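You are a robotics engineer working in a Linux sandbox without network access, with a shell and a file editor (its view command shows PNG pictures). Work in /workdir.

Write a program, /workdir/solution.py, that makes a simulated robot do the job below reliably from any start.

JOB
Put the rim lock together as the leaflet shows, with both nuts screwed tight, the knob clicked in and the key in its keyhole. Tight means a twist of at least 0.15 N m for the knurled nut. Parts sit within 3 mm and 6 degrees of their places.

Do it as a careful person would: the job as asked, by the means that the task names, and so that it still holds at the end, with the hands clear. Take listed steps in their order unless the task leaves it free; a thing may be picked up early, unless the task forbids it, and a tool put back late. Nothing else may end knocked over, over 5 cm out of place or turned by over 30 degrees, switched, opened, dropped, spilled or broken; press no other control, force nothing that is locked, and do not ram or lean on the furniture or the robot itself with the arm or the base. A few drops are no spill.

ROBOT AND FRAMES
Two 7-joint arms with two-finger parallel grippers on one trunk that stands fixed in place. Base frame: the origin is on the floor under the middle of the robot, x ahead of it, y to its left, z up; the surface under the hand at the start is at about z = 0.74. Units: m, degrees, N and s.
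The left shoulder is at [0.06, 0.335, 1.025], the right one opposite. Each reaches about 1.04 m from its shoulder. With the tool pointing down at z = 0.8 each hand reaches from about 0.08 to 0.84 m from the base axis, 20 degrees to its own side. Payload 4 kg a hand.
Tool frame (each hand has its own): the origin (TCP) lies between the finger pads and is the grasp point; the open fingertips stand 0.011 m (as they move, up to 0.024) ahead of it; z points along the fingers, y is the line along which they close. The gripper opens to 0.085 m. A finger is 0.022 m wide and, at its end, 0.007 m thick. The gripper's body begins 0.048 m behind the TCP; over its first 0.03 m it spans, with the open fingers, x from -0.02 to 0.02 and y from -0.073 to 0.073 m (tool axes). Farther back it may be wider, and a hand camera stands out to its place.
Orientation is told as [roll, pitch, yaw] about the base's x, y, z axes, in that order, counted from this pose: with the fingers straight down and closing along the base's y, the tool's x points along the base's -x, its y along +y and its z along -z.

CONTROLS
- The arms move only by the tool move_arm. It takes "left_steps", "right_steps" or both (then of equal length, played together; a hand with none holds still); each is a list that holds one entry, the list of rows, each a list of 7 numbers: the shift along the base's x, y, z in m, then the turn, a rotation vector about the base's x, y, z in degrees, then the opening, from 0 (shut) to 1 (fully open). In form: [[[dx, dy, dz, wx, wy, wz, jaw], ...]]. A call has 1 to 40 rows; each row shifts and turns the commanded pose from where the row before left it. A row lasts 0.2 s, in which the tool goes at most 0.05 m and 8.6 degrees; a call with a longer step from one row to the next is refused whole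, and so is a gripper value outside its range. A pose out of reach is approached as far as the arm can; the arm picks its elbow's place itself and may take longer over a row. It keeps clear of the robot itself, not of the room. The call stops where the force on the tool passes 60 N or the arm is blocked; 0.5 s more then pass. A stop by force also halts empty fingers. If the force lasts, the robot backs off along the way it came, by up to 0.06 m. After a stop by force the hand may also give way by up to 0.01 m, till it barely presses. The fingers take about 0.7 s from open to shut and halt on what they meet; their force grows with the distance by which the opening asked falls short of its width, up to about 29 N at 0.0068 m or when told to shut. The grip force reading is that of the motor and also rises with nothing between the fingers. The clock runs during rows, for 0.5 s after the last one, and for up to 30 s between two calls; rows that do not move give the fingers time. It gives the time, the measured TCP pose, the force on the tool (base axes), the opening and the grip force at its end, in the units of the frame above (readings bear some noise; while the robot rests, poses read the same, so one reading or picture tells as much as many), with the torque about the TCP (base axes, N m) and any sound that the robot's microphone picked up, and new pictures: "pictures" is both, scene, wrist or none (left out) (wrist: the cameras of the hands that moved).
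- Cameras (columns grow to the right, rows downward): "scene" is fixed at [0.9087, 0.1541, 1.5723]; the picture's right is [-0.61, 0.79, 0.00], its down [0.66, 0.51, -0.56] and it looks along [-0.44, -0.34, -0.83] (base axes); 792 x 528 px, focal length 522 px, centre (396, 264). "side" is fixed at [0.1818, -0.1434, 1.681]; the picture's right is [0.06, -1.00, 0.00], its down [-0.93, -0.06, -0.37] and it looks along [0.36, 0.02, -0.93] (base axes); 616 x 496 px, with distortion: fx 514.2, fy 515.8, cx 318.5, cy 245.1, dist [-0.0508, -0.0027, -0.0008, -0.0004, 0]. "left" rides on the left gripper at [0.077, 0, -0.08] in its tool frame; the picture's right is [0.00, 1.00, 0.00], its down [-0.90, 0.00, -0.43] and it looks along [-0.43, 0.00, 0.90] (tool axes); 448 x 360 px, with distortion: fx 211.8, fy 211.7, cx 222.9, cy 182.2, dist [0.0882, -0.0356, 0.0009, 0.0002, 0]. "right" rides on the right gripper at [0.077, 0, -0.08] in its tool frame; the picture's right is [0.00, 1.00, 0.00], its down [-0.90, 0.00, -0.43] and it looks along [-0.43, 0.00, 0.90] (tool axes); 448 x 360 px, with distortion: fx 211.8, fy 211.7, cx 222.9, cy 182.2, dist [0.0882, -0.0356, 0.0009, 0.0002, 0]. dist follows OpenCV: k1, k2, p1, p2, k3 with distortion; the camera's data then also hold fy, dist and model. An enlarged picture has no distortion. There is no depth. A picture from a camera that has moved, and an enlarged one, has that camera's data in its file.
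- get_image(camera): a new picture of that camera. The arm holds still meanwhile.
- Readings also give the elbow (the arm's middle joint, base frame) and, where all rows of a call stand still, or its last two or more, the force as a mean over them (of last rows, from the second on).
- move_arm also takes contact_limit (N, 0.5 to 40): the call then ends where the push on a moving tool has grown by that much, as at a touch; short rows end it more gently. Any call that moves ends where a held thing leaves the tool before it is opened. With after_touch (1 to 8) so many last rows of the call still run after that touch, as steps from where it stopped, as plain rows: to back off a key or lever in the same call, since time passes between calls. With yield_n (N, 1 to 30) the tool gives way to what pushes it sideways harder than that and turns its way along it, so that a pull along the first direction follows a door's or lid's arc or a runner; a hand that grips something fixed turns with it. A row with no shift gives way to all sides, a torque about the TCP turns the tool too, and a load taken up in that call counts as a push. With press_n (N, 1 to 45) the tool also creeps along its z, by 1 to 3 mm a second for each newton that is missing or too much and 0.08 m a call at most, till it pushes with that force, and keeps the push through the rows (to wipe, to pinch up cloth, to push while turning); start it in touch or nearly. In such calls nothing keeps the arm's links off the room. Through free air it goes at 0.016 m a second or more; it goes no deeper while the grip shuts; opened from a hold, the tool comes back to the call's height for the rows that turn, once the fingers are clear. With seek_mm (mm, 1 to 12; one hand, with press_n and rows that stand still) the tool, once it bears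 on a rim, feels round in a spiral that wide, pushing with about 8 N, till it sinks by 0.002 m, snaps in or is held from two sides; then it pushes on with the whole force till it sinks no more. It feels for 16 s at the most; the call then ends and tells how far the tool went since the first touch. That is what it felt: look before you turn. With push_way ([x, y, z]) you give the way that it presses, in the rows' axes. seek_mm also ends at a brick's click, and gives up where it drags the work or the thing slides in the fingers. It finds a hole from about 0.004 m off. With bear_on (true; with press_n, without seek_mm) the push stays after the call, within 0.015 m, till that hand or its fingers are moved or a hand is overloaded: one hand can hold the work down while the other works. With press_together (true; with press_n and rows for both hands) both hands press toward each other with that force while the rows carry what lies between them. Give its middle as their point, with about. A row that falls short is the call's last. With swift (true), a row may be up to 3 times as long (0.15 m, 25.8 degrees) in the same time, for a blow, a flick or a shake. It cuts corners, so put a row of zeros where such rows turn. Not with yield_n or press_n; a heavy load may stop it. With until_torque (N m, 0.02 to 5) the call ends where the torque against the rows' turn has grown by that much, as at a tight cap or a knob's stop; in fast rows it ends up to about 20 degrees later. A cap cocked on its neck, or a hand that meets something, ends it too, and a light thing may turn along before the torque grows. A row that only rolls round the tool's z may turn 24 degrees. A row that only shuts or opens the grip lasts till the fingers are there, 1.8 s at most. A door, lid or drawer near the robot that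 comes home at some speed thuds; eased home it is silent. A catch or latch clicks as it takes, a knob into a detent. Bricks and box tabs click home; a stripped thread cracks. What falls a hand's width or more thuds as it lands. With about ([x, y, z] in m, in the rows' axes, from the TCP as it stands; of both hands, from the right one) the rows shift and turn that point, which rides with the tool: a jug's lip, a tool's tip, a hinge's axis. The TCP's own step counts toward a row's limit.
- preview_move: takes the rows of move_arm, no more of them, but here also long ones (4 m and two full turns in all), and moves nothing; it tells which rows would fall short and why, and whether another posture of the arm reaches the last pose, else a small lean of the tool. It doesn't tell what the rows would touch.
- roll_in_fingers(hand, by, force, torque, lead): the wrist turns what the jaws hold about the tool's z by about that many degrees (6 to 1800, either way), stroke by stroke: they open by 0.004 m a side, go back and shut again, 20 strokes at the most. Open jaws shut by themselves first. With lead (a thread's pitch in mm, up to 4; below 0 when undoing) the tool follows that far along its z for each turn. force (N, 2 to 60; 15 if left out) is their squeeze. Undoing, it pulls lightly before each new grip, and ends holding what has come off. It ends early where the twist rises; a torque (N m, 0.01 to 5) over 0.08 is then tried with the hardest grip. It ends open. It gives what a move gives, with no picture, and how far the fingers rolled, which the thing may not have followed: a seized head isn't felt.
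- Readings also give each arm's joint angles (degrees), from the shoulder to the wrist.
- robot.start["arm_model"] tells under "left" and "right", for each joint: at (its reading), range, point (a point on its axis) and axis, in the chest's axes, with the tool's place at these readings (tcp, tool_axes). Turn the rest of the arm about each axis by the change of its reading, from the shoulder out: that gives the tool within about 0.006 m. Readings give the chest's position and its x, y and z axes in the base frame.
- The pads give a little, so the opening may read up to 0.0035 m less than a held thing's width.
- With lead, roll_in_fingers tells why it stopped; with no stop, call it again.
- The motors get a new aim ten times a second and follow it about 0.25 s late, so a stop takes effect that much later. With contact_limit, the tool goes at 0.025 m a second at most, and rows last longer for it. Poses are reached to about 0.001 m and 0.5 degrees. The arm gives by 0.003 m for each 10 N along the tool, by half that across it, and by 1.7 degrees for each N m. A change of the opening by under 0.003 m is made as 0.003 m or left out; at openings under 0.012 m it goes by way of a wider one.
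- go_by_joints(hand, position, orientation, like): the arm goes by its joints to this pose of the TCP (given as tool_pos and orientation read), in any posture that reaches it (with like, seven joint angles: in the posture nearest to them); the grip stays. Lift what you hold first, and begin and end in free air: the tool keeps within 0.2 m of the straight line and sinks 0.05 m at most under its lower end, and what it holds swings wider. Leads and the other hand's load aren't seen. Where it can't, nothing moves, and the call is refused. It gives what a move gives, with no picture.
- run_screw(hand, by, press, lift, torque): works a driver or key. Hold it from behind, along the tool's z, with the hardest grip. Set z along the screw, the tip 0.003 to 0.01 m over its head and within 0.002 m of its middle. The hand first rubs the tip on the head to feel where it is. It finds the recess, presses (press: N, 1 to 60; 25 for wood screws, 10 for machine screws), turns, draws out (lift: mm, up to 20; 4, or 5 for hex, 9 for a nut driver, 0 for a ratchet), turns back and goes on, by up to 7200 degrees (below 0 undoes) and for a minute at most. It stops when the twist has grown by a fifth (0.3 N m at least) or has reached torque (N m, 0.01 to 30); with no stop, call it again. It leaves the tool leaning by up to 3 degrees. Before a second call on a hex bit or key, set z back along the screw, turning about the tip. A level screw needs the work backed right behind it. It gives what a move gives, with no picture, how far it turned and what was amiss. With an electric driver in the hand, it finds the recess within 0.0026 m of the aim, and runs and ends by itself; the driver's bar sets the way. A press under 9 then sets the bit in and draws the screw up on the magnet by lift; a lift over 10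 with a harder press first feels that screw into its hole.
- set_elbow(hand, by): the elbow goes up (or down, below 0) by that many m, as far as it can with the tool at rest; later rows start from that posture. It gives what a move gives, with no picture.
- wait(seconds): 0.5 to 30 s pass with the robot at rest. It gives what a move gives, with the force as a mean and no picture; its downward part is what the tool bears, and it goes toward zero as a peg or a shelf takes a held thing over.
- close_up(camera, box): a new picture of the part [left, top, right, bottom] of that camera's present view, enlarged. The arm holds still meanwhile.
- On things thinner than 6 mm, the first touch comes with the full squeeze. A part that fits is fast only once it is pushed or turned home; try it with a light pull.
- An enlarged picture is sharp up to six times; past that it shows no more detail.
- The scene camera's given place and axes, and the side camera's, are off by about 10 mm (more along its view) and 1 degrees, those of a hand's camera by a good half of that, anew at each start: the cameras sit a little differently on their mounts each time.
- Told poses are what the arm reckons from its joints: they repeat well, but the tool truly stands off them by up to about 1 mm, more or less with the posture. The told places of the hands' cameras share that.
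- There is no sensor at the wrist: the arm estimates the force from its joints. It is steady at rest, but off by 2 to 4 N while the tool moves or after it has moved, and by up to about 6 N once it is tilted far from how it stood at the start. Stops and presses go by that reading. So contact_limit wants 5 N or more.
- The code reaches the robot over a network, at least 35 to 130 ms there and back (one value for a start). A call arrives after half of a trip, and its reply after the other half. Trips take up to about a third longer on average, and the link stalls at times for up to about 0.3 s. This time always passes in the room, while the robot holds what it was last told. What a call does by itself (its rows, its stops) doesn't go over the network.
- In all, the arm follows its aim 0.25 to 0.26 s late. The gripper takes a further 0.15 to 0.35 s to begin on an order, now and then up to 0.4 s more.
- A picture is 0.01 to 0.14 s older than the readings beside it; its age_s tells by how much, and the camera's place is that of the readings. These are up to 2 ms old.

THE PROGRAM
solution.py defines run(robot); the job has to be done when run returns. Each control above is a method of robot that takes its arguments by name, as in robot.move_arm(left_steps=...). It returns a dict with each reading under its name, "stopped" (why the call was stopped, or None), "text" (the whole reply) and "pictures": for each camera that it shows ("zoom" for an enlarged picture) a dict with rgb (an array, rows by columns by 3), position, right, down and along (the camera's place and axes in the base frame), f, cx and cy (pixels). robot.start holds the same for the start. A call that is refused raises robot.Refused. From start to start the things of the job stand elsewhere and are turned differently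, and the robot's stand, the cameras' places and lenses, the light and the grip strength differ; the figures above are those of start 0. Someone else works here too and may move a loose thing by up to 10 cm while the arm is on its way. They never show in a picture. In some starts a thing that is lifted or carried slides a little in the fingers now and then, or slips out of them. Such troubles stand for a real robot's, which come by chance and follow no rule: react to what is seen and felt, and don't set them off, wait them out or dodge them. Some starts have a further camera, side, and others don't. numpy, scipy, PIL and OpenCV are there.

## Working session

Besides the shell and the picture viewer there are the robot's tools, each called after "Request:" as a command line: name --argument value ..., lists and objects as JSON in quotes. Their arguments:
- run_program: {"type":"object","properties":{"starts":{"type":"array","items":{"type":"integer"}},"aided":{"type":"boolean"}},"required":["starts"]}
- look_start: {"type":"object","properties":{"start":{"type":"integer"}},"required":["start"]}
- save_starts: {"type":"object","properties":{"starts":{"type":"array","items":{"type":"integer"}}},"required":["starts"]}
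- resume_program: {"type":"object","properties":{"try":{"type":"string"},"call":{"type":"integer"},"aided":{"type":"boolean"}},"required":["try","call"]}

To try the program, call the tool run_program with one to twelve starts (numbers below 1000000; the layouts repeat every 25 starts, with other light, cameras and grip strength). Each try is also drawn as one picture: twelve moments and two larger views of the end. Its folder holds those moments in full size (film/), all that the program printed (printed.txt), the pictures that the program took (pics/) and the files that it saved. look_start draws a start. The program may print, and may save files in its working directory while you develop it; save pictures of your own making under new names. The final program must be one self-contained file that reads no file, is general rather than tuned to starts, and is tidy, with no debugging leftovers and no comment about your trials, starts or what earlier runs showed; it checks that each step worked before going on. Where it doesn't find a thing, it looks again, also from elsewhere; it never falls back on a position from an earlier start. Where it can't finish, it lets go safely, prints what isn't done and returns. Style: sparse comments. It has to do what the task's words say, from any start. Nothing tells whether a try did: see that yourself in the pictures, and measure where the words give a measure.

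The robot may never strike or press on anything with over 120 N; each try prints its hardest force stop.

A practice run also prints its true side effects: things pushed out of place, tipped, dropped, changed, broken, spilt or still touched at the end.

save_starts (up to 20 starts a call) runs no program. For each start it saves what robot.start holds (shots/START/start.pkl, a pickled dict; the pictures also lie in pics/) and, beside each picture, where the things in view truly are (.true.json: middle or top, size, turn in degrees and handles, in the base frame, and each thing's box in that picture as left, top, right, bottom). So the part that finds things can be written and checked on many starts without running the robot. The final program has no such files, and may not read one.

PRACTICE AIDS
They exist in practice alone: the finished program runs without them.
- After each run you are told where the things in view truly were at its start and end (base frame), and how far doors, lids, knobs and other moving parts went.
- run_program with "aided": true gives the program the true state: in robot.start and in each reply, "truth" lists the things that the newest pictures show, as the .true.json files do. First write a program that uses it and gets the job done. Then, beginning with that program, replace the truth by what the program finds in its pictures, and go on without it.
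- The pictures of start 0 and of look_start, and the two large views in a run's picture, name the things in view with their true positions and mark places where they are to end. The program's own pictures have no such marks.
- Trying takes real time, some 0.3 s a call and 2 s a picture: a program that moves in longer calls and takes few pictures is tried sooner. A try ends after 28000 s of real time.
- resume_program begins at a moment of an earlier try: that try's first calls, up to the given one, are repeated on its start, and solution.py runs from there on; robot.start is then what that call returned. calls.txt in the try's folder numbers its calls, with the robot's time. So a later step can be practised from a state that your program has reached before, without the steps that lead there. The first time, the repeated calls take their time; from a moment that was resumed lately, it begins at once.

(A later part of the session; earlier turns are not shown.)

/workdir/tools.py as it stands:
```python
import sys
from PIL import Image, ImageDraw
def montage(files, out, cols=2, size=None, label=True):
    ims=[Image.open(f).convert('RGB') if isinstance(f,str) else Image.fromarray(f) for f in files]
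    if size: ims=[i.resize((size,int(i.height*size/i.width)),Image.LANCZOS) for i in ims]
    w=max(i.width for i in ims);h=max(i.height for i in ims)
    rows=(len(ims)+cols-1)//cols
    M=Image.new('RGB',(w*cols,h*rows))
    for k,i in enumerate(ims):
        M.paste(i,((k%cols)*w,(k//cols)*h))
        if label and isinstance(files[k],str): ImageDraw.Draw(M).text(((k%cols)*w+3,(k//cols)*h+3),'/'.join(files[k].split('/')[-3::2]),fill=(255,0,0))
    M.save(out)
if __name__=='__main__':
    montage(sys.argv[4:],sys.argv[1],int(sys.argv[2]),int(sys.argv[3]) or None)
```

```bash
cd /workdir; cat src/h_parts.py src/i_bench.py src/j_plan.py
```

```text
# The parts, and the ways to take hold of them.

class Part:
    """goal: its place in the case. entry: the height above that at which it is lined up, in mm.

    sites: where to pinch it, as (point, width, line of closing or None for any across z, depths of the fingertips
    under the point, cost). rests: the ways it can lie, as its upward direction, the right way first.
    twins: turns that change nothing at the goal. alikes: other poses that look nearly the same.
    """

    def __init__(self, name, shape, goal, entry, sites, rests, twins=(np.eye(4),), alikes=(), rolls=False,
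                 lead_in=0, drop=0, proud=0, steepest=55):
        self.name, self.shape, self.goal, self.entry, self.sites = name, shape, goal, entry * MM, sites
        self.rests, self.twins, self.alikes, self.rolls = unit(np.array(rests, float)), twins, alikes, rolls
        self.lead_in, self.drop, self.proud, self.steepest = lead_in * MM, drop * MM, proud * MM, steepest
        self.T, self.placed, self.tried = None, False, []

    @property
    def centre(self):
        return apply(self.T, self.shape.centre)

    @property
    def points(self):
        return apply(self.T, self.shape.points[:800])

    def lying(self, rest):
        """The pose at rest on a floor at the origin, rolled no more than it has to be."""
        if self.rolls:
            rest = turn(UP, np.degrees(np.arctan2(self.T[2, 1], self.T[2, 0]))) @ rest
        R = swing(rest, UP)
        return pose(-R @ self.shape.centre * [1, 1, 0] - UP * (self.shape.points @ rest).min(), R)

    def grips(self, up):
        """Tool poses in the part's frame, with their widths and costs, when this direction of it points up."""
        floor = UP if up[2] > 0.75 else up
        level = unit(np.cross(UP, up) + 1e-6 * Y)
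        pitches = np.radians(np.arange(0, 360, 9))[:, None]
        found = []
        for point, width, closing, depths, cost in self.sites:
            for y in [turn(UP, a) @ level for a in range(0, 360, 15)] if closing is None else [closing, -closing]:
                first = X if y[2] else UP
                for z in first * np.cos(pitches) + np.cross(y, first) * np.sin(pitches):
                    if abs(y @ up) > 0.4 or max(z @ up, z @ floor) > -0.55:
                        continue
                    x = np.cross(y, z)
                    slope = abs(x @ floor) + 1e-6
                    for k, depth in enumerate(depths):
                        # A slanted finger holds the part near its lower corner.
                        aside = max(0, 11 - 0.4 * depth / slope) if slope > 0.08 else 0
                        past = (depth - (11 - aside) * slope) / -(z @ floor)
                        origin = point + (past - tip(width)) * z + aside * np.sign(x @ floor) * x
                        found.append((pose(origin * MM, np.c_[x, y, z]), width, cost + 0.6 * k))
        return [np.array(column) for column in zip(*found)] if found else [np.zeros((0, 4, 4)), [], np.zeros(0)]

    def fits(self, grip, width):
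        """Whether nothing else of the part gets in the fingers' way."""
        x, y, z = (apply(inv(grip), self.shape.points[:1500]) / MM).T
        return np.abs(y[(np.abs(x) < 11.7) & (z < tip(width) + 0.7)]).max(initial=0) < width / 2 + 0.7


def kit():
    """The parts in the leaflet's order."""
    def spins(step):
        return [at(yaw=a) for a in range(0, 360, step)]

    def lever(name, colour, side, z, entry):
        sites = [((x, 0, 2), 19.8, Y, (1.4, 0.6), c) for x, c in ((22, 0), (14, 0.5))]
        return Part(name, lever_shape(colour, side), at(*PINS[0], z), entry, sites, [UP, -UP])

    def nut(post):
        return Part('knurled nut', nut_shape(), at(*post, 38), 11, [((0, 0, 8.5), 25.2, None, (5, 3, 1), 0)],
                    [UP, X, -UP], spins(30), rolls=True, proud=7, steepest=2.5)

    screws = [at(0, 0, PITCH * a / 360, a) for a in range(-360, 361, 45) if a]
    flip = pose(R=turn(X, 180))
    return [
        Part('latch spring', spring_shape(), at(-53.4, 27.1, 19.3) @ pose(R=turn(Y, 90)), 6,
             [((0, 0, z), 10, None, (2.8, 1.8), abs(z) / 4) for z in (0, -7, 7)], [X, UP],
             [T @ F for T in spins(10) for F in (np.eye(4), flip)], screws, rolls=True, drop=4.6),
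        Part('latch bolt', latch_shape(), at(25.8, 27.1, FLOOR), 10,
             [((x, 0, 5.2), 7.6, Y, (3.7, 1.7), abs(x - 8) / 15) for x in (8, -4, 18, -18)]
             + [((42, 0, 9), 17.5, Y, (6, 2), 3), ((8, 0, 5.2), 10.4, UP, (3,), 0)],
             [UP, Y, -Y, -UP], lead_in=4),
        Part('follower', follower_shape(), at(*HUB, 11.6, 1.5), 15,
             [((0, 0, 17), 17.8, None, (2.9,), 0), ((0, 0, 15.5), 17.8, None, (7, 4.5), 0.5)],
             [UP, (0.95, -0.32, 0), (-0.95, -0.32, 0), -UP], alikes=spins(90)[1:]),
        Part('dead bolt', dead_bolt_shape(), at(*PINS[0], FLOOR), 19,
             [((x, 0, 2.85), 19.6, Y, (1.7,), abs(x - 40) / 15) for x in (40, 30, 18)]
             + [((64, 0, 8), 21.6, Y, (6, 2), 1.5), ((64, 0, 7), 14, UP, (7,), 0)],
             [UP, Y, -Y, (0.12, 0, -1)]),
        lever('brass lever', BRASS, 1, 20, 13), lever('blued lever', BLUE, -1, 24, 9),
        Part('lock cover', cover_shape(), at(0, 0, RIM), 13,
             [((*HUB, 8), 26, turn(UP, a) @ X, (4.8,), abs(a) / 40) for a in range(-75, 91, 15)], [UP], steepest=20),
        nut(POSTS[0]), nut(POSTS[1]),
        Part('door knob', knob_shape(), at(*HUB, 20), 33,
             [((0, 0, 58.2), 44, None, (16, 11), 0), ((0, 0, 17), 10.7, None, (5, 3), 5)],
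             [(0.95, 0, 0.31), UP, -UP], spins(90), [at(yaw=a) for a in (-30, -15, 15, 30, 45)], rolls=True, proud=6),
        Part('door key', key_shape(), at(*KEYHOLE, 12), 29, [((0, 0, 59.9), 4.3, Y, (9, 6), 0), ((0, 0, 33), 6, X, (2,), 3)],
             [UP, Y, -Y], steepest=50)]


# Looking at the bench.

class Trouble(Exception):
    pass


class Bench:
    """What is known of the bench, and the arms that look at it."""

    def __init__(self, robot):
        self.arms = [Arm(robot, 'left'), Arm(robot, 'right')]
        self.parts = kit()
        self.case, self.case_shape = None, case_shape()
        self.fixtures, self.blinds = [], []
        self.terrain = Terrain([], 0.93)

    def bodies(self, but=None):
        return self.fixtures + [(p.shape, p.T) for p in self.parts if p is not but and p.T is not None]

    def near(self, part, reach=0.06):
        """The things that might hide some of this part."""
        return [(model, T) for model, T in self.bodies(part)
                if np.linalg.norm(apply(T, model.centre) - part.centre) < model.radius + part.shape.radius + reach]

    def map(self, but=None):
        self.terrain = Terrain(self.bodies(but) + self.blinds, BENCH)

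    def park(self, arm):
        if not arm.parked:
            self.swing(arm, arm.home)

    def travel(self, arm, T, load=np.zeros((0, 3))):
        self.park(self.arms[arm is self.arms[0]])
        return self.swing(arm, T, load)

    def swing(self, arm, T, load=np.zeros((0, 3))):
        """Up, across and down, no higher than it takes to clear everything."""
        points = np.concatenate([*hand_points(round(arm.width)), load])[::3]
        for level in np.arange(min(arm.aim[2, 3], T[2, 3]), 1.15, 0.008):
            a, b = (arm.raised(P, level - P[2, 3]) if level > P[2, 3] else P for P in (arm.aim, T))
            qa, qb = arm.joints(a), arm.joints(b)
            path = np.linspace(qa, qb, int(np.abs((qb - qa) * [4, 4, 0, 3, 2, 2, 1]).max() / 6) + 2)
            if all(self.terrain.airy(arm.tool(q), points, 12 * MM) for q in path):
                break
        stopped = a is not arm.aim and arm.move(a)
        return stopped or arm.swing_to(b) or (b is not T and arm.move(T))

    def go_to_see(self, options):
        """Takes the cheapest of these (cost, arm, pose) that has room."""
        for _, arm, T in sorted(options, key=lambda o: o[0]):
            if self.terrain.airy(T, np.concatenate(hand_points(round(arm.width))), 15 * MM):
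                self.travel(arm, T)
                return arm
        raise Trouble('there is no room to look')

    def overlook(self, target, height, half, zoom):
        """A view from above of the square around target."""
        options = []
        for arm in self.arms:
            poses, costs, lines = arm.vantages(target, height, (0, 10, 20, 30, 40))
            costs += np.degrees(np.arccos(np.minimum(-lines[:, 2], 1))) / 10
            options += [(cost, arm, T) for cost, T in zip(costs, poses)]
        return self.go_to_see(options).photo(target + ring(circle(0, 0, half), 0), zoom)

    def find_case(self):
        for x, y in (0.62, -0.04), (0.6, 0.2), (0.6, -0.28), (0.42, 0.1), (0.42, -0.15), (0.76, 0):
            target = np.array([x, y, BENCH])
            view = self.overlook(target, 0.42, 0.22, 2.5)
            matches = Chart([view], around(target, 0.25), 2 * MM).matches(
                self.case_shape, np.eye(3), BENCH + np.array([-0.012, 0, 0.012]), 3, count=220)
            T, score = max((fit(self.case_shape, T @ at(yaw=yaw), [view], (3, 3, 5, 1, 1, 1.5))
                            for _, T in matches for yaw in (0, 180)), key=lambda f: f[1])
            LOG('case',round(score,2),T[:3,3],heading(T))  # dev
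            if score > 0.48:
                return T
        raise Trouble('the lock case was not found')

    def sightings(self, arm):
        """The case's corners as this hand's camera sees them in unlike postures."""
        model, seen, turns = self.case_shape, [], []
        for distance, aside in ((0.34, 20), (0.21, -12), (0.34, -20), (0.21, 12), (0.3, 0)) * 2:
            poses, costs, _ = arm.vantages(apply(self.case, model.centre), distance, (0, 15, 30, 42), aside)
            if turns:
                costs -= 2 * np.min([(R.inv() * Rotation.from_matrix(poses[:, :3, :3])).magnitude()
                                     + 2 * np.linalg.norm(poses[:, :3, 2] - R.as_matrix()[:, 2], axis=1)
                                     for R in turns], 0)
            self.go_to_see([(cost, arm, T) for cost, T in zip(costs, poses)])
            turns.append(Rotation.from_matrix(arm.T[:3, :3]))
            view = arm.photo(around(apply(self.case, model.corners), 8 * MM), 2.6)
            (_, T), = Chart([view], around(self.case[:3, 3], 0.125), MM).matches(
                model, np.eye(3), self.case[2, 3] + np.arange(-12, 13, 4) * MM, 1,
                heading(self.case) + np.arange(-2, 3), 220)
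            T, score = fit(model, T, [view], (1.5, 1.5, 3, 0.8, 0.8, 0.7), rounds=4, most=500)
            LOG(' cal',arm.side,round(score,2),T[:3,3]*1e3,round(heading(T),2),round(lean(T),2))  # dev
            if score > 0.45:
                seen.append((arm, view.tool, apply(inv(view.T) @ T, model.corners)))
            if len(seen) == 5:
                return seen
        raise Trouble('the lock case could not be seen well enough')

    def calibrate(self):
        """Finds where the cameras truly sit on the hands, and with that where the case is."""
        seen = [s for arm in self.arms for s in self.sightings(arm)]

        def misfit(x):
            case, mounts = self.case @ twist(x[:6]), dict(zip(self.arms, x[6:].reshape(2, 6)))
            errors = [(case[2, 3] - BENCH) / (0.5 * MM), case[2, :2] / 0.001]
            errors += [m / [0.004, 0.004, 0.01, 0.01, 0.01, 0.01] for m in mounts.values()]
            for arm, tool, points in seen:
                error = apply(inv(tool @ arm.camera @ twist(mounts[arm])) @ case, self.case_shape.corners) - points
                error -= 0.6 * unit(points) * (error * unit(points)).sum(1, keepdims=True)
                errors.append(error.ravel() / (0.6 * MM))
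            return np.hstack(errors)

        best = least_squares(misfit, np.zeros(18), loss='soft_l1', x_scale=1e-3)
        self.case = self.case @ twist(best.x[:6])
        for arm, mount in zip(self.arms, best.x[6:].reshape(2, 6)):
            arm.camera = arm.camera @ twist(mount)
        LOG(' mounts',best.x[6:]*np.tile(np.repeat([1e3,57.3],3),2),best.fun[15:].reshape(10,-1).std(1),'case',self.case[:3,3]*1e3,heading(self.case),lean(self.case))  # dev

    def spot(self, u, v):
        return apply(self.case, np.array([u, v, 0]) * MM)

    def find_leaflet(self, views):
        model = leaflet_shape()
        for u in 0, -120, 120:
            views = views + [self.overlook(self.spot(u, 170), 0.37, 0.2, 3)]
            chart = Chart(views, np.array([self.spot(-380, 100), self.spot(380, 320)]), 3 * MM)
            (_, T), = chart.matches(model, np.eye(3), [BENCH + 3 * MM], 1, heading(self.case) + np.arange(-14, 15), 300)
            T, score = fit(model, T, views, (3, 3, 0.5, 0.3, 0.3, 0.7))
            LOG('leaflet',round(score,2),apply(inv(self.case),T[:3,3])*1e3,heading(inv(self.case)@T))  # dev
            if score > 0.33:
                return [(leaflet_room(), pose([*T[:2, 3], BENCH], turn(UP, heading(T))))]
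        return [(leaflet_room(), self.case @ at(u, 125)) for u in (-100, 100)]

    def sweep(self):
        return [self.overlook(self.spot(u, v), 0.37, 0.165, 4)
                for u, v in ((190, -150), (190, 60), (0, -150), (-190, -150), (-190, 60), (0, 60))]

    def get_bearings(self):
        for arm in self.arms:
            arm.swing_to(arm.home)
        self.case = self.find_case()
        self.terrain = Terrain([(Model([box(WOOD, -700, 700, -420, 500, 0, 85)], 50), self.case)]
                               + [(leaflet_room(), self.case @ at(u, 115)) for u in (-100, 100, 500)], BENCH)
        self.calibrate()
        views = self.sweep()
        self.blinds = self.find_leaflet([views[1], *views[4:]]) + [(surroundings(), self.case)]
        self.fixtures = [(self.case_shape, self.case)]
        for model, u in (lever_board_shape(), -175), (key_board_shape(), 165.3):
            T, score = fit(model, self.case @ at(u), views, (1.5, 1.5, 0.2, 0.1, 0.1, 0.5))
            LOG('board',round(score,2),untwist(inv(self.case)@T)*np.repeat([1e3,57.3],3))  # dev
            self.fixtures.append((model, T))
        levers, keys = (T for _, T in self.fixtures[1:])
        holders = {'brass lever': levers @ at(-28, -38, 17), 'blued lever': levers @ at(-28, 0, 17),
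                   'door key': keys @ at(25.7, 26, 7.6) @ pose(R=turn(Y, 4))}
        for part in self.parts:
            part.T = holders.get(part.name)
        self.survey(views)

    def survey(self, views, region=None):
        """Checks the loose parts against these views, and searches them for those that are not where they were."""
        if region is None:
            region = np.array([self.spot(u, v) for u in (-300, 340) for v in (-270, 220)])
        for part in self.parts:
            if part.T is not None and not part.placed:
                showing = [v for v in views if v.inside(v.project(part.points)[0]).mean() > 0.9]
                if showing:
                    T, score = fit(part.shape, part.T, showing, (1.5, 1.5, 0.7, 1, 1, 2), self.near(part))
                    LOG(' check',part.name,round(score,2),(apply(T,part.shape.centre)-part.centre)*1e3)  # dev
                    part.T = T if score > 0.33 else None
        for part in sorted(self.parts, key=lambda p: -p.shape.radius - (p.name == 'knurled nut') * 0.01):
            if part.T is None:
                chart = Chart(views, region, 1.25 * MM, self.bodies(), self.blinds)
                T, score = self.search(part, chart, 4, 0.44)
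                LOG(' found',part.name,round(score,2),*([apply(inv(self.case)@T,part.shape.centre)*1e3,'up',T[2,:3]] if score else []))  # dev
                part.T = T if score > 0.33 else None
        for v in views:DUMP('survey',v,self)  # dev
        self.map()

    def search(self, part, chart, most, enough):
        """The pose in which the part best explains the chart's edges."""
        model, others = part.shape, self.bodies(part)
        taken = [p.centre for p in self.parts if p is not part and p.T is not None and not p.placed]

        def judge(T):
            centre = apply(T, model.centre)
            near = [(m, P) for m, P in others if np.linalg.norm(apply(P, m.centre) - centre) < m.radius + 0.08]
            T, score = fit(model, T, chart.views, (1.5, 1.5, 1.5, 3, 3, 4), near, most=160)
            return T, score * (not any(np.linalg.norm(centre - c) < 8 * MM for c in taken)) * hue(model, T, chart.views)

        floors = BENCH + np.array([0, 8, 15]) * MM
        best = np.eye(4), -1
        for k, rest in enumerate(part.rests):
            fits = [judge(T) for _, T in chart.matches(model, swing(rest, UP), floors, most)]
            first, _ = max(fits, key=lambda f: f[1])
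            T, score = max(fits + [judge(first @ A) for A in part.alikes], key=lambda f: f[1])
            LOG('      ',k,np.round([f[1] for f in fits],2),round(score,2))  # dev
            best = max(best, (T, score * (0.87 if k else 1)), key=lambda f: f[1])
            if best[1] > enough:
                break
        return best

    def close_looks(self, part):
        """Two near views of the part from unlike directions."""
        views, others = [], self.near(part)
        samples = part.points[:40] + UP * MM
        for _ in range(2):
            options = []
            for arm in self.arms if not views else [arm]:
                poses, costs, lines = arm.vantages(part.centre, 0.16 + part.shape.radius, (0, 15, 28, 40))
                for line in np.unique(lines.round(6), axis=0):
                    same = np.abs(lines - line).max(1) < 1e-5
                    costs[same] += 4 * (1 - in_sight(others, part.centre - 0.2 * line, samples).mean())
                if views:
                    costs += 5 * np.maximum(0.8 - np.linalg.norm(lines - unit(part.centre - views[0].eye), axis=1), 0)
                options += [(cost + 0.4 * arm.parked, arm, T) for cost, T in zip(costs, poses)]
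            arm = self.go_to_see(options)
            views.append(arm.photo(around(part.points, 12 * MM), 3))
        return views

    def inspect(self, part):
        """Measures how the part lies; false if it is not where it was thought to be."""
        views, model, others = self.close_looks(part), part.shape, self.near(part)
        middle = pose(part.centre)
        leans = [middle @ pose(R=turn(axis, a)) @ inv(middle) @ part.T for axis in (X, Y) for a in (-18, 18)]
        fits = [fit(model, T, views, (2, 2, 2, 5, 5, 5), others, rounds=4) for T in [part.T] + leans]
        T, score = max(fits, key=lambda f: f[1])
        if score < 0.55 or T[2, :3] @ part.rests[0] < 0.9 and not part.rolls:
            chart = Chart(views, around(part.points, 0.02), 0.8 * MM, others, self.blinds)
            found, _ = self.search(part, chart, 2, 0.7)
            T, score = max((T, score), fit(model, found, views, (1, 1, 1, 4, 4, 4), others), key=lambda f: f[1])
        T, score = max([(T, score)] + [fit(model, T @ A, views, (1, 1, 1, 3, 3, 5), others) for A in part.alikes],
                       key=lambda f: f[1])
        score *= hue(model, T, views)
        LOG(' inspect',part.name,round(score,2),np.round([f[1] for f in fits],2),apply(inv(self.case)@T,model.centre)*1e3,'moved',(apply(T,model.centre)-part.centre)*1e3,'up',T[2,:3])  # dev
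        part.T = T
        for v in views:DUMP('inspect '+part.name,v,self)  # dev
        return score > 0.4

    def locate(self, part):
        """Looks where the part was last, then around there, then everywhere."""
        last = None if part.T is None else part.centre * [1, 1, 0] + UP * BENCH
        for attempt in range(4):
            if part.T is not None and self.inspect(part):
                return self.map()
            part.T = None
            if attempt == 0 and last is not None:
                self.survey([self.overlook(last + shift, 0.36, 0.17, 4) for shift in (0.04 * Y, -0.04 * Y)],
                            around(last, 0.18))
            elif attempt < 3:
                self.survey(self.sweep())
        raise Trouble(f'the {part.name} was not found')


# Choosing an arm and a grip.

HOVER = 45 * MM


class Plan:
    def __init__(self, arm, grip, width, opening, target, cost):
        self.arm, self.grip, self.width, self.opening, self.target, self.cost = arm, grip, width, opening, target, cost


def awkwardness(T):
    """The cost of a leaning tool."""
    return (np.degrees(np.arccos(np.minimum(-T[..., 2, 2], 1))) / 28) ** 2 + (T[..., 2, 1] / 0.17) ** 2


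def plan_move(arms, terrain, part, T, targets, final):
    """The easiest way to take the part from T to one of the targets, or None. The terrain is without the part."""
    grips, widths, costs = part.grips(T[2, :3])
    for tried in part.tried:
        costs = costs + 1.2 * np.exp(-np.linalg.norm(grips[:, :3, :3] - tried[:3, :3], axis=(1, 2)) ** 2 / 0.5)
    picks, places = T @ grips, targets[None] @ grips[:, None]
    steepest = np.cos(np.radians(part.steepest if final else 55))
    g, t = np.nonzero((-places[..., 2, 2] > steepest) & (np.abs(places[..., 2, 1]) < 0.35))
    if not len(g):
        return None
    places = places[g, t]
    # The camera has to see past the part to its underside.
    sight = unit(places[:, :3, :3] @ arms[0].camera[:3, 3])[:, 2]
    base = (costs + awkwardness(picks))[g] + awkwardness(places) + final * 40 * np.maximum(sight - 0.9, 0)
    total = np.array([base + np.maximum(arm.strain(picks), arm.strain(picks @ pose(-UP * HOVER)))[g]
                      + np.maximum(arm.strain(places), arm.strain(pose(UP * HOVER) @ places))
                      + np.abs(arm.joints(picks)[g, 6] - arm.joints(places)[:, 6]) / 600 + 0.3 * arm.parked
                      for arm in arms])

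    @functools.cache
    def room_to_pick(k):
        if not part.fits(grips[k], widths[k]):
            return np.inf, 0
        return min((max(terrain.crowding(picks[k] @ pose(-UP * back), widths[k] + gap) for back in (0, 0.02)) + cost,
                    widths[k] + gap) for gap, cost in ((9, 0), (6, 0.3), (3.5, 1)))

    best = None
    for a, k in zip(*np.unravel_index(np.argsort(total, axis=None), total.shape)):
        if total[a, k] >= (best.cost if best else np.inf):
            break
        cost, opening = room_to_pick(g[k])
        if np.isfinite(cost):
            cost += total[a, k] + terrain.crowding(places[k], widths[g[k]] + 0.5)
            if cost < (best.cost if best else np.inf):
                best = Plan(arms[a], grips[g[k]], widths[g[k]], opening, targets[t[k]], cost)
    return best
```

```bash
cd /workdir; cat src/k_job.py; cat devhook.py dev.py build py tmp/t2.py
```

```text
# The job.

class Job(Bench):
    def goals(self, part):
        return np.array([self.case @ pose(UP * part.drop) @ part.goal @ twin for twin in part.twins])

    def free_spots(self, part):
        """Places on the bare bench with room all round, the handiest first."""
        grid = np.array([self.spot(u, v) for u in range(-220, 221, 20) for v in range(-210, 121, 20)])
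        radii = np.arange(0.01, part.shape.radius + 0.045, 0.01)
        rings = np.array([ring(circle(0, 0, r, 32), 0) for r in radii])
        clear = (self.terrain.height(grid[:, None, None] + rings) < BENCH + MM).all(2).cumprod(1).sum(1)
        cost = len(radii) - clear + 12 * np.abs(grid[:, 0] - 0.48) + 3 * np.linalg.norm(grid - part.centre, axis=1)
        order = [k for k in np.argsort(cost) if 0.01 * clear[k] >= part.shape.radius - 0.005]
        spots = []
        for k in order:
            if all(np.linalg.norm(grid[k] - s) > 0.09 for s in spots):
                spots.append(grid[k] * [1, 1, 0] + UP * BENCH)
        return spots[:3]

    def plan_aside(self, part):
        """A move to a free spot, from which the part can go to its goal or at least lies nearer the right way up."""
        fallback = None
        for rest in part.rests:
            for spot in self.free_spots(part):
                targets = np.array([pose(spot, turn(UP, a)) @ part.lying(rest) for a in range(0, 360, 30)])
                while len(targets):
                    plan = plan_move(self.arms, self.terrain, part, part.T, targets, False)
                    if plan is None:
                        break
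                    fallback = fallback or plan
                    onward = plan_move(self.arms, self.terrain, part, plan.target, self.goals(part), True)
                    if onward and onward.cost < 6:
                        return plan
                    targets = targets[np.abs(targets - plan.target).max((1, 2)) > 0.6]
            if fallback:
                return fallback
        return None

    def pick(self, part, plan):
        """Takes hold of the part and lifts it; returns its pose in the hand."""
        arm, others = plan.arm, self.near(part)
        self.map()
        self.travel(arm, part.T @ plan.grip @ pose(-UP * HOVER))
        arm.open(plan.opening)
        view = arm.photo(around(part.points, 6 * MM), 3)
        T, score = fit(part.shape, part.T, [view], (1.3, 1.3, 0.3, 0.5, 0.5, 1.5), others)
        off = np.linalg.norm(apply(T, part.shape.centre) - part.centre)
        LOG(' hover',round(score,2),(apply(T,part.shape.centre)-part.centre)*1e3,round(angle(inv(part.T)@T),1))  # dev
        part.T = T
        DUMP('hover '+part.name,view,self)  # dev
        if score < 0.36 or off > 3.5 * MM:
            raise Trouble(f'the {part.name} has moved')
        part.tried.append(plan.grip)
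        grasp = T @ plan.grip
        along = grasp[:3, 2]
        arm.move(pose(-along * 0.022) @ grasp)
        arm.trim(pose(-along * 0.022) @ grasp)
        if arm.feel(along * (along @ (grasp - arm.T)[:3, 3])):
            short = along @ (grasp - arm.T)[:3, 3]
            LOG('   short',short*1e3)  # dev
            if short > 2 * MM:
                arm.shift(-along * HOVER)
                raise Trouble(f'the fingers met something above the {part.name}')
            arm.shift(-along * 1.2 * MM)
        arm.open(0)
        held = inv(arm.T) @ T
        held[1, 3] = inv(plan.grip)[1, 3]
        LOG(' closed',round(arm.width,1),plan.width,untwist(inv(grasp)@arm.T)*np.repeat([1e3,57.3],3))  # dev
        self.map(but=part)
        if not 0.5 * plan.width - 1.8 < arm.width < plan.width + 2.5:
            self.let_go(arm, plan.opening)
            raise Trouble(f'the {part.name} was not gripped')
        if arm.shift(UP * 0.012, 4) or arm.shift(UP * 0.02, 10):
            self.check_hold(part, plan, held)
        return held

    def let_go(self, arm, opening):
        arm.open(opening)
        arm.shift(-arm.aim[:3, 2] * 0.015, 5)
        arm.move(arm.raised(arm.aim, HOVER - 0.015))

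    def check_hold(self, part, plan, held):
        if plan.arm.width < 0.5 * plan.width - 1.8:
            part.T = plan.arm.T @ held
            raise Trouble(f'the {part.name} slipped out of the fingers')

    def measure(self, part, plan, held, case, slide):
        """The part's pose in the hand and, if given, the case's, from one picture; slide is what the first may be off."""
        arm = plan.arm
        points = apply(arm.T @ held, part.shape.points[:800])
        wanted = around(points, 6 * MM)
        if case is not None:
            wanted = np.r_[wanted, np.clip(around(apply(plan.target, part.shape.centre), 0.045),
                                           *around(apply(case, self.case_shape.corners), 0)[[0, -1]])]
        view = arm.photo(wanted, 2.6)
        spread = np.array([1, 0.4, 0.6, 0.7, 2, 1])
        fits = [fit(part.shape, held, [view], spread * k, held=True, rounds=4, most=400) for k in (0.6, slide)]
        found, score = max(fits[0], (fits[1][0], fits[1][1] - 0.02), key=lambda f: f[1])
        LOG(' held',np.round([f[1] for f in fits],2),(apply(found,part.shape.centre)-apply(held,part.shape.centre))*1e3,untwist(found@inv(held))[3:]*57.3)  # dev
        if case is not None:
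            others = [(part.shape, arm.T @ found)] + [(p.shape, p.T) for p in self.parts if p.placed]
            seen, support = fit(self.case_shape, case, [view], (1, 1, 0.6, 0.15, 0.15, 0.4), others, most=500)
            LOG(' case',round(support,2),untwist(inv(case)@seen)*np.repeat([1e3,57.3],3))  # dev
            case = seen if support > 0.35 else case
        DUMP('held '+part.name,view,local=case,held=(self.parts.index(part),found))  # dev
        if score < 0.33:
            raise Trouble(f'the {part.name} is not seen in the hand')
        return found, case

    def carry(self, part, plan, held, target):
        """Brings the part to just above target, clear of everything; returns that height."""
        load = apply(held, part.shape.points[:600])
        points = np.concatenate([*hand_points(round(plan.width)), load])
        tool = target @ inv(held)
        height = next(h for h in np.arange(0.015, 0.2, 0.002) if self.terrain.airy(pose(UP * h) @ tool, points, 7 * MM))
        for _ in range(3):
            stopped = self.travel(plan.arm, pose(UP * height) @ tool, load)
            self.check_hold(part, plan, held)
            if not stopped:
                return height
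        raise Trouble(f'the {part.name} could not be carried')

    def set_aside(self, part, plan, held):
        arm = plan.arm
        self.carry(part, plan, held, plan.target)
        held, _ = self.measure(part, plan, held, None, 3)
        tool = plan.target @ inv(held)
        arm.move(pose(UP * 0.012) @ tool)
        arm.feel(-UP * 0.014, 2)
        part.T = arm.T @ held
        self.let_go(arm, plan.width + 10)

    def insert(self, part, plan, held):
        """Lowers the part into its place and keeps hold of it."""
        arm, case = plan.arm, self.case
        seat = inv(self.case) @ plan.target
        lead_in = pose(X * part.lead_in)
        height = self.carry(part, plan, held, case @ lead_in @ seat)
        held, case = self.measure(part, plan, held, case, 3)
        for attempt in range(4):
            tool = case @ lead_in @ seat @ inv(held)
            if attempt == 0 and height > part.entry + 4 * MM:
                arm.move(pose(UP * height) @ tool, 5)
                if arm.feel(UP * (part.entry - height)):
                    arm.shift(UP * 4 * MM)
            arm.move(pose(UP * part.entry) @ tool, 3)
            held, case = self.measure(part, plan, held, case, 2)
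            tool = case @ lead_in @ seat @ inv(held)
            arm.trim(pose(UP * part.entry) @ tool, held[:3, 3])
            touched = arm.feel(UP * (tool[2, 3] - arm.T[2, 3] - (not part.drop) * 1.5 * MM), 2)
            self.check_hold(part, plan, held)
            short = arm.T[2, 3] - tool[2, 3]
            LOG(' down',bool(touched),'short %.2f'%(short*1e3),'miss',(apply(arm.T,held[:3,3])-apply(tool,held[:3,3]))[:2]*1e3,'F',arm.force)  # dev
            if short < part.proud + 1.2 * MM:
                if part.lead_in:
                    arm.shift(UP * 1.2 * MM - case[:3, 0] * part.lead_in, 1)
                part.T = arm.T @ held
                return
            arm.shift(UP * (part.entry - short), 3)
        part.T = arm.T @ held
        raise Trouble(f'the {part.name} does not go in')

    def misfit(self, part, case):
        """How far the part is from its goal: across and in height (mm), and in turn (degrees)."""
        T = inv(case) @ part.T
        shift = (apply(T, part.shape.centre) - apply(part.goal, part.shape.centre)) / MM
        if part.rolls:
            skew = np.degrees(np.arcsin(min(1, np.linalg.norm(np.cross(T[:3, 2], part.goal[:3, 2])))))
        else:
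            skew = angle(inv(part.goal) @ T)
        LOG(' misfit',part.name,shift,round(skew,1))  # dev
        return np.hypot(*shift[:2]), abs(shift[2]), skew

    def seated(self, part, views):
        """Whether these views show the part in its place."""
        others = self.near(part)
        guess = min((self.case @ part.goal @ twin for twin in part.twins), key=lambda T: angle(inv(T) @ part.T))
        case, _ = fit(self.case_shape, self.case, views, (1, 1, 0.6, 0.15, 0.15, 0.4),
                      [(p.shape, guess if p is part else p.T) for p in self.parts if p.placed or p is part], most=400)
        guess = case @ inv(self.case) @ guess
        others = [(model, case @ inv(self.case) @ T) for model, T in others]
        part.T, score = max((fit(part.shape, T, views, (1.2, 1.2, 0.6, 1.5, 1.5, 2), others)
                             for T in [guess, part.T] + [guess @ A for A in part.alikes]), key=lambda f: f[1])
        for v in views:DUMP('seated '+part.name,v,self,local=case)  # dev
        across, height, skew = self.misfit(part, case)
        LOG(' seated',round(score,2))  # dev
        part.T = self.case @ inv(case) @ part.T
        return score > 0.36 and across < 2.5 and height < 1.5 and skew < 5

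    def tighten(self, part, arm):
        for _ in range(4):
            arm.read(arm.robot.roll_in_fingers(hand=arm.side, by=1800, force=20, torque=0.25, lead=1))
            LOG(arm.reply['text'])  # dev
            arm.aim = arm.T
            if 'twist' in arm.reply['text']:
                break

    def install(self, part):
        self.locate(part)
        self.map(but=part)
        plan = plan_move(self.arms, self.terrain, part, part.T, self.goals(part), True)
        if plan is None or plan.cost > 7:
            aside = self.plan_aside(part)
            if aside and (plan is None or aside.cost < plan.cost - 2):
                LOG('ASIDE',part.name,aside.arm.side,round(aside.cost,1))  # dev
                return self.set_aside(part, aside, self.pick(part, aside))
        if plan is None:
            raise Trouble(f'there is no way to grip the {part.name}')
        LOG('PLAN',part.name,plan.arm.side,round(plan.cost,1),'open',plan.opening,'tilts',round(180-lean(part.T@plan.grip)),round(180-lean(plan.target@plan.grip)))  # dev
        arm = plan.arm
        self.insert(part, plan, self.pick(part, plan))
        if part.name == 'knurled nut':
            self.tighten(part, arm)
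        self.let_go(arm, next((w for w in plan.width + np.array([9, 5]) if self.terrain.crowding(arm.T, w) < 2),
                              plan.width + 2))
        LOG(arm.reply['text'][-300:])  # dev
        part.placed = self.seated(part, [arm.photo(around(part.points, 0.025), 2.6)])
        self.map()


def run(robot):
    job = Job(robot)
    job.get_bearings()
    for part in job.parts:
        for _ in range(3):
            try:
                job.install(part)
            except Trouble as trouble:
                LOG('TROUBLE',trouble)  # dev
            if part.placed:
                break
        else:
            return
    for arm in job.arms:
        job.park(arm)
import pickle as _pk, time as _time
np.set_printoptions(precision=2,suppress=True,linewidth=220)
_N=[0]
def LOG(*a):print('%4.0f'%_time.process_time(),*a,flush=True)
def DUMP(tag,view,bench=None,**extra):
    _N[0]+=1
    if bench is not None:extra.update(case=bench.case,poses=[p.T for p in bench.parts])
    _pk.dump(dict(tag=tag,png=cv2.imencode('.png',view.rgb)[1],f=view.f,c=view.c,tool=view.tool,camera=inv(view.tool)@view.T,width=view.width,**extra),open('v%03d.pkl'%_N[0],'wb'))
    if tag!='survey':print('       [v%03d %s]'%(_N[0],tag))
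import numpy as np, cv2, pickle, sys, glob, json
np.set_printoptions(precision=3,suppress=True,linewidth=160)
exec(open('/workdir/src/a_geom.py').read())
from tools import montage
def camT(p):
    return pose(p['position'],Rotation.from_matrix(np.array([p['right'],p['down'],p['along']]).T).as_matrix())
def ortho_grid(p,delta,frame,box,z,s=6,grid=5,gamma=1.0,axes=(0,1,2)):
    u0,u1,v0,v1=box
    U,V=np.meshgrid(np.arange(u0,u1,1/s),np.arange(v1,v0,-1/s))
    P=np.zeros(U.shape+(3,));P[...,axes[0]]=U;P[...,axes[1]]=V;P[...,axes[2]]=z
    c=apply(inv(camT(p)@delta)@frame,P*MM)
    x=(p['f']*c[...,0]/c[...,2]+p['cx']).astype('f4');y=(p['f']*c[...,1]/c[...,2]+p['cy']).astype('f4')
    im=cv2.remap(p['rgb'],x,y,cv2.INTER_CUBIC)
    im=(255*(im/255.)**gamma).astype('u1');ov=im.copy()
    for u in range(int(np.ceil(u0/grid))*grid,int(u1),grid):
        cv2.line(ov,(int((u-u0)*s),0),(int((u-u0)*s),im.shape[0]),(255,0,0) if u%(2*grid)==0 else (0,160,255))
    for v in range(int(np.ceil(v0/grid))*grid,int(v1),grid):
        cv2.line(ov,(0,int((v1-v)*s)),(im.shape[1],int((v1-v)*s)),(255,0,0) if v%(2*grid)==0 else (0,160,255))
    im=cv2.addWeighted(im,0.7,ov,0.3,0)
    for u in range(int(np.ceil(u0/grid/2))*grid*2,int(u1),grid*2):cv2.putText(im,str(u),(int((u-u0)*s)-8,12),0,0.4,(255,0,0))
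    for v in range(int(np.ceil(v0/grid/2))*grid*2,int(v1),grid*2):cv2.putText(im,str(v),(0,int((v1-v)*s)+4),0,0.4,(255,0,0))
    return im
import re
for f in sorted(glob.glob('/workdir/src/[b-y]_*.py')):exec(compile(open(f).read(),f,'exec'))
def draw(view,bodies,others=(),k=1,col=(255,0,0)):
    im=cv2.resize(view.rgb,None,fx=k,fy=k,interpolation=cv2.INTER_CUBIC).copy()
    for m,T in bodies:
        i=m.outline(apply(inv(T),view.eye));p=apply(T,m.points[i])
        p=p[view.inside(view.project(p)[0])]
        if not len(p):continue
        p=p[in_sight([*bodies,*others],view.eye,p)]
        for u,v in np.rint((view.project(p)[0]+0.5)*k-0.5).astype(int):im[v,u]=col
    return im
class Param:
    def __init__(s,src):
        s.src=src;s.x=np.array([float(v) for v in re.findall(r'~(-?[\d.]+)',src)]);s.x0=s.x.copy()
    def text(s,x=None,fmt='%r'):
        it=iter(s.x if x is None else x)
        return re.sub(r'~(-?[\d.]+)',lambda m:fmt%float(next(it)),s.src)
    def model(s,x=None):
        g=dict(globals());exec(s.text(x,'(%r)'),g);return Model(g['S'])
def bundle(items,mount,iters=6,shape=True,jit=0.3,reach=2,free_mount=True,verbose=True,widths=None):
    """items: dict(P,T,views,prior,others,held). Joint shape, pose, mount and per-view jitter."""
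    views=list({id(v):v for it in items for v in it['views']}.values());vi={id(v):i for i,v in enumerate(views)}
    for v in views:
        if not hasattr(v,'jit'):v.jit=np.zeros(3)
    for it in items:it.setdefault('tot',np.zeros(6))
    for k in range(iters):
        for v in views:v.T=pose(v.jit)@v.told@mount
        prior=[np.r_[[6e-3]*3,[0.012]*3]*(1 if free_mount else 1e-5),np.full(3*len(views),jit*MM)];bias=[untwist(mount)*free_mount,np.concatenate([v.jit for v in views])]
        n=6+3*len(views)
        for it in items:
            it['o']=n;n+=6+len(it['P'].x)
            prior+=[np.array(it['prior'])*np.repeat([MM,np.pi/180],3),np.full(len(it['P'].x),1.5 if shape else 1e-5)];bias+=[it['tot'],(it['P'].x-it['P'].x0)*shape]
        TR=[];JS=[];own=[]
        for it in items:
            P=it['P'];m=it['m']=P.model();dE=[]
            if shape:
              for j in range(len(P.x)):
                x=P.x.copy();x[j]+=0.01;dE.append((P.model(x).edges[:,:2]-m.edges[:,:2])/0.01)
            for v in it['views']:
                F=v.tool if it.get('held') else np.eye(4);T=F@it['T']
                t=v.trace(m,T,it.get('others',()),reach*MM,900)
                if not t:continue
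                J=np.zeros((len(t.index),n));J[:,:6]=-t.jacobian(v.T[:3,:3],v.eye);i=6+3*vi[id(v)];J[:,i:i+3]=-t.push*(not it.get('held'))
                o=it['o'];J[:,o:o+6]=t.jacobian(F[:3,:3],apply(T,m.centre))
                e,f=m.edge[t.index],m.frac[t.index][:,None]
                for j,d in enumerate(dE):J[:,o+6+j]=((d[e,0]*(1-f)+d[e,1]*f)*(t.push@T[:3,:3])).sum(1)
                TR.append(t);JS.append(J);own.append(it)
        w=widths[k] if widths else max(1.2,5*0.65**k)
        x,H=solve(TR,JS,np.zeros(n),np.concatenate(prior),np.concatenate(bias),(w,w,w))
        mount=mount@twist(x[:6])
        for i,v in enumerate(views):v.jit=v.jit+x[6+3*i:9+3*i]
        sd=np.sqrt(np.diag(np.linalg.inv(H)))
        for it in items:
            o=it['o'];c=pose(apply(it['T'],it['m'].centre));it['T']=c@twist(x[o:o+6])@inv(c)@it['T'];it['tot']+=x[o:o+6]
            it['P'].x=it['P'].x+x[o+6:o+6+len(it['P'].x)];it['sd']=sd[o+6:o+6+len(it['P'].x)]
            it['score']=np.mean([t.match(J@x,1.3*t.tolerance)[1].mean() for t,J,w_ in zip(TR,JS,own) if w_ is it])
    for v in views:v.T=pose(v.jit)@v.told@mount
    for it in items:it['m']=it['P'].model()
    if verbose:
        print('mount',untwist(mount)*np.repeat([1e3,57.3],3),'jit',np.std([v.jit for v in views],0)*1e3)
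        for it in items:
            print('#',it.get('name'),'score %.2f'%it['score'],it['T'][:3,3]*1e3,'yaw %.2f lean %.2f'%(heading(it['T']),lean(it['T'])),'weak',np.flatnonzero(it['sd']>0.3))
            if shape:print(it['P'].text(fmt='~%.1f'))
    return mount

def load(f):
    d=pickle.load(open(f,'rb'));v=View(dict(rgb=cv2.imdecode(d['png'],1),f=d['f'],cx=d['c'][0],cy=d['c'][1]),d['tool'],d['camera'],d['width']);v.d=d;v.tag=d['tag'];return v
def loadrun(r,kind=None):
    F=sorted(glob.glob(f'/workdir/runs/{r}*/v*.pkl'))
    return [load(f) for f in F if kind is None or pickle.load(open(f,'rb'))['tag'][0]==kind]
def mosaic(V,C,box,z=0,s=1.6,grid=50):
    u0,u1,v0,v1=box
    U,W=np.meshgrid(np.arange(u0,u1,1/s),np.arange(v1,v0,-1/s))
    P=apply(C,np.dstack([U,W,0*U+z])*MM);best=np.full(U.shape,9.);im=np.zeros(U.shape+(3,),'u1')
    for v in V:
        uv,_=v.project(P);d=np.where(v.inside(uv),np.linalg.norm((P-v.eye)[...,:2],axis=-1),9)
        im[d<best]=sample(v.rgb,uv[...,0],uv[...,1])[d<best];best=np.minimum(best,d)
    if grid:
      for u in range(int(np.ceil(u0/grid))*grid,u1,grid):cv2.line(im,(int((u-u0)*s),0),(int((u-u0)*s),9999),(255,0,0));cv2.putText(im,str(u),(int((u-u0)*s),12),0,.45,(255,0,0))
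      for v in range(int(np.ceil(v0/grid))*grid,v1,grid):cv2.line(im,(0,int((v1-v)*s)),(9999,int((v1-v)*s)),(255,0,0));cv2.putText(im,str(v),(0,int((v1-v)*s)),0,.45,(255,0,0))
    return im
def survey(s):
    r='010_start8' if s==8 else f'011_start{s}'
    V=[load(f) for f in sorted(glob.glob(f'/workdir/runs/{r}/v*.pkl')) if pickle.load(open(f,'rb'))['tag'][0]=='survey']
    return V,V[0].d['case']
def save(name,im):cv2.imwrite(f'/workdir/tmp/{name}.png',np.ascontiguousarray(im[...,::-1]))
def LOG(*a):print(*a,flush=True)
def DUMP(*a,**k):pass
class FakeRobot:
    def __init__(s,k):s.start=pickle.load(open(f'/workdir/shots/{k}/start.pkl','rb'))
def layout(s):
    C,F,L,P=pickle.load(open(f'/workdir/data/lay{s}.pkl','rb'))
    b=Job(FakeRobot(s));b.case=C;b.fixtures=list(zip([b.case_shape,lever_board_shape(),key_board_shape()],F));b.blinds=[(leaflet_room(),L),(surroundings(),C)]
    for p,T in zip(b.parts,P):p.T=T
    for a in b.arms:a.T=a.aim=a.home
    return b
#!/bin/bash
# ./build [extra dev files]: joins src into solution.py
cd /workdir; cat src/[a-y]_*.py "$@" > solution.py; python3 -m py_compile solution.py && wc -l solution.py
#!/bin/bash
cd /workdir; PYTHONPATH=/workdir:$PYTHONPATH exec python3 "$@"
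from dev import *
import time
def d(p,T,pl):return '%s %.1f w%.0f+%.1f tilt %d/%d'%(pl.arm.side[0],pl.cost,pl.width,pl.opening-pl.width,180-lean(T@pl.grip),180-lean(pl.target@pl.grip)) if pl else '-'
for s in map(int,sys.argv[1:]):
    b=layout(s);print('start',s)
    for p in b.parts:
        t0=time.time();b.map(p);pl=plan_move(b.arms,b.terrain,p,p.T,b.goals(p),True);txt=d(p,p.T,pl)
        if not pl or pl.cost>7:
            a=b.plan_aside(p);txt+='  ASIDE '+d(p,p.T,a)
            if a:txt+=' then '+d(p,a.target,plan_move(b.arms,b.terrain,p,a.target,b.goals(p),True))
        print('  %-13s'%p.name,txt,'%.1fs'%(time.time()-t0))
        p.T=b.case@p.goal;p.placed=True
```

```bash
cd /workdir; export OMP_NUM_THREADS=1 OPENBLAS_NUM_THREADS=1; ./build devhook.py
```

```text
1514 solution.py
```

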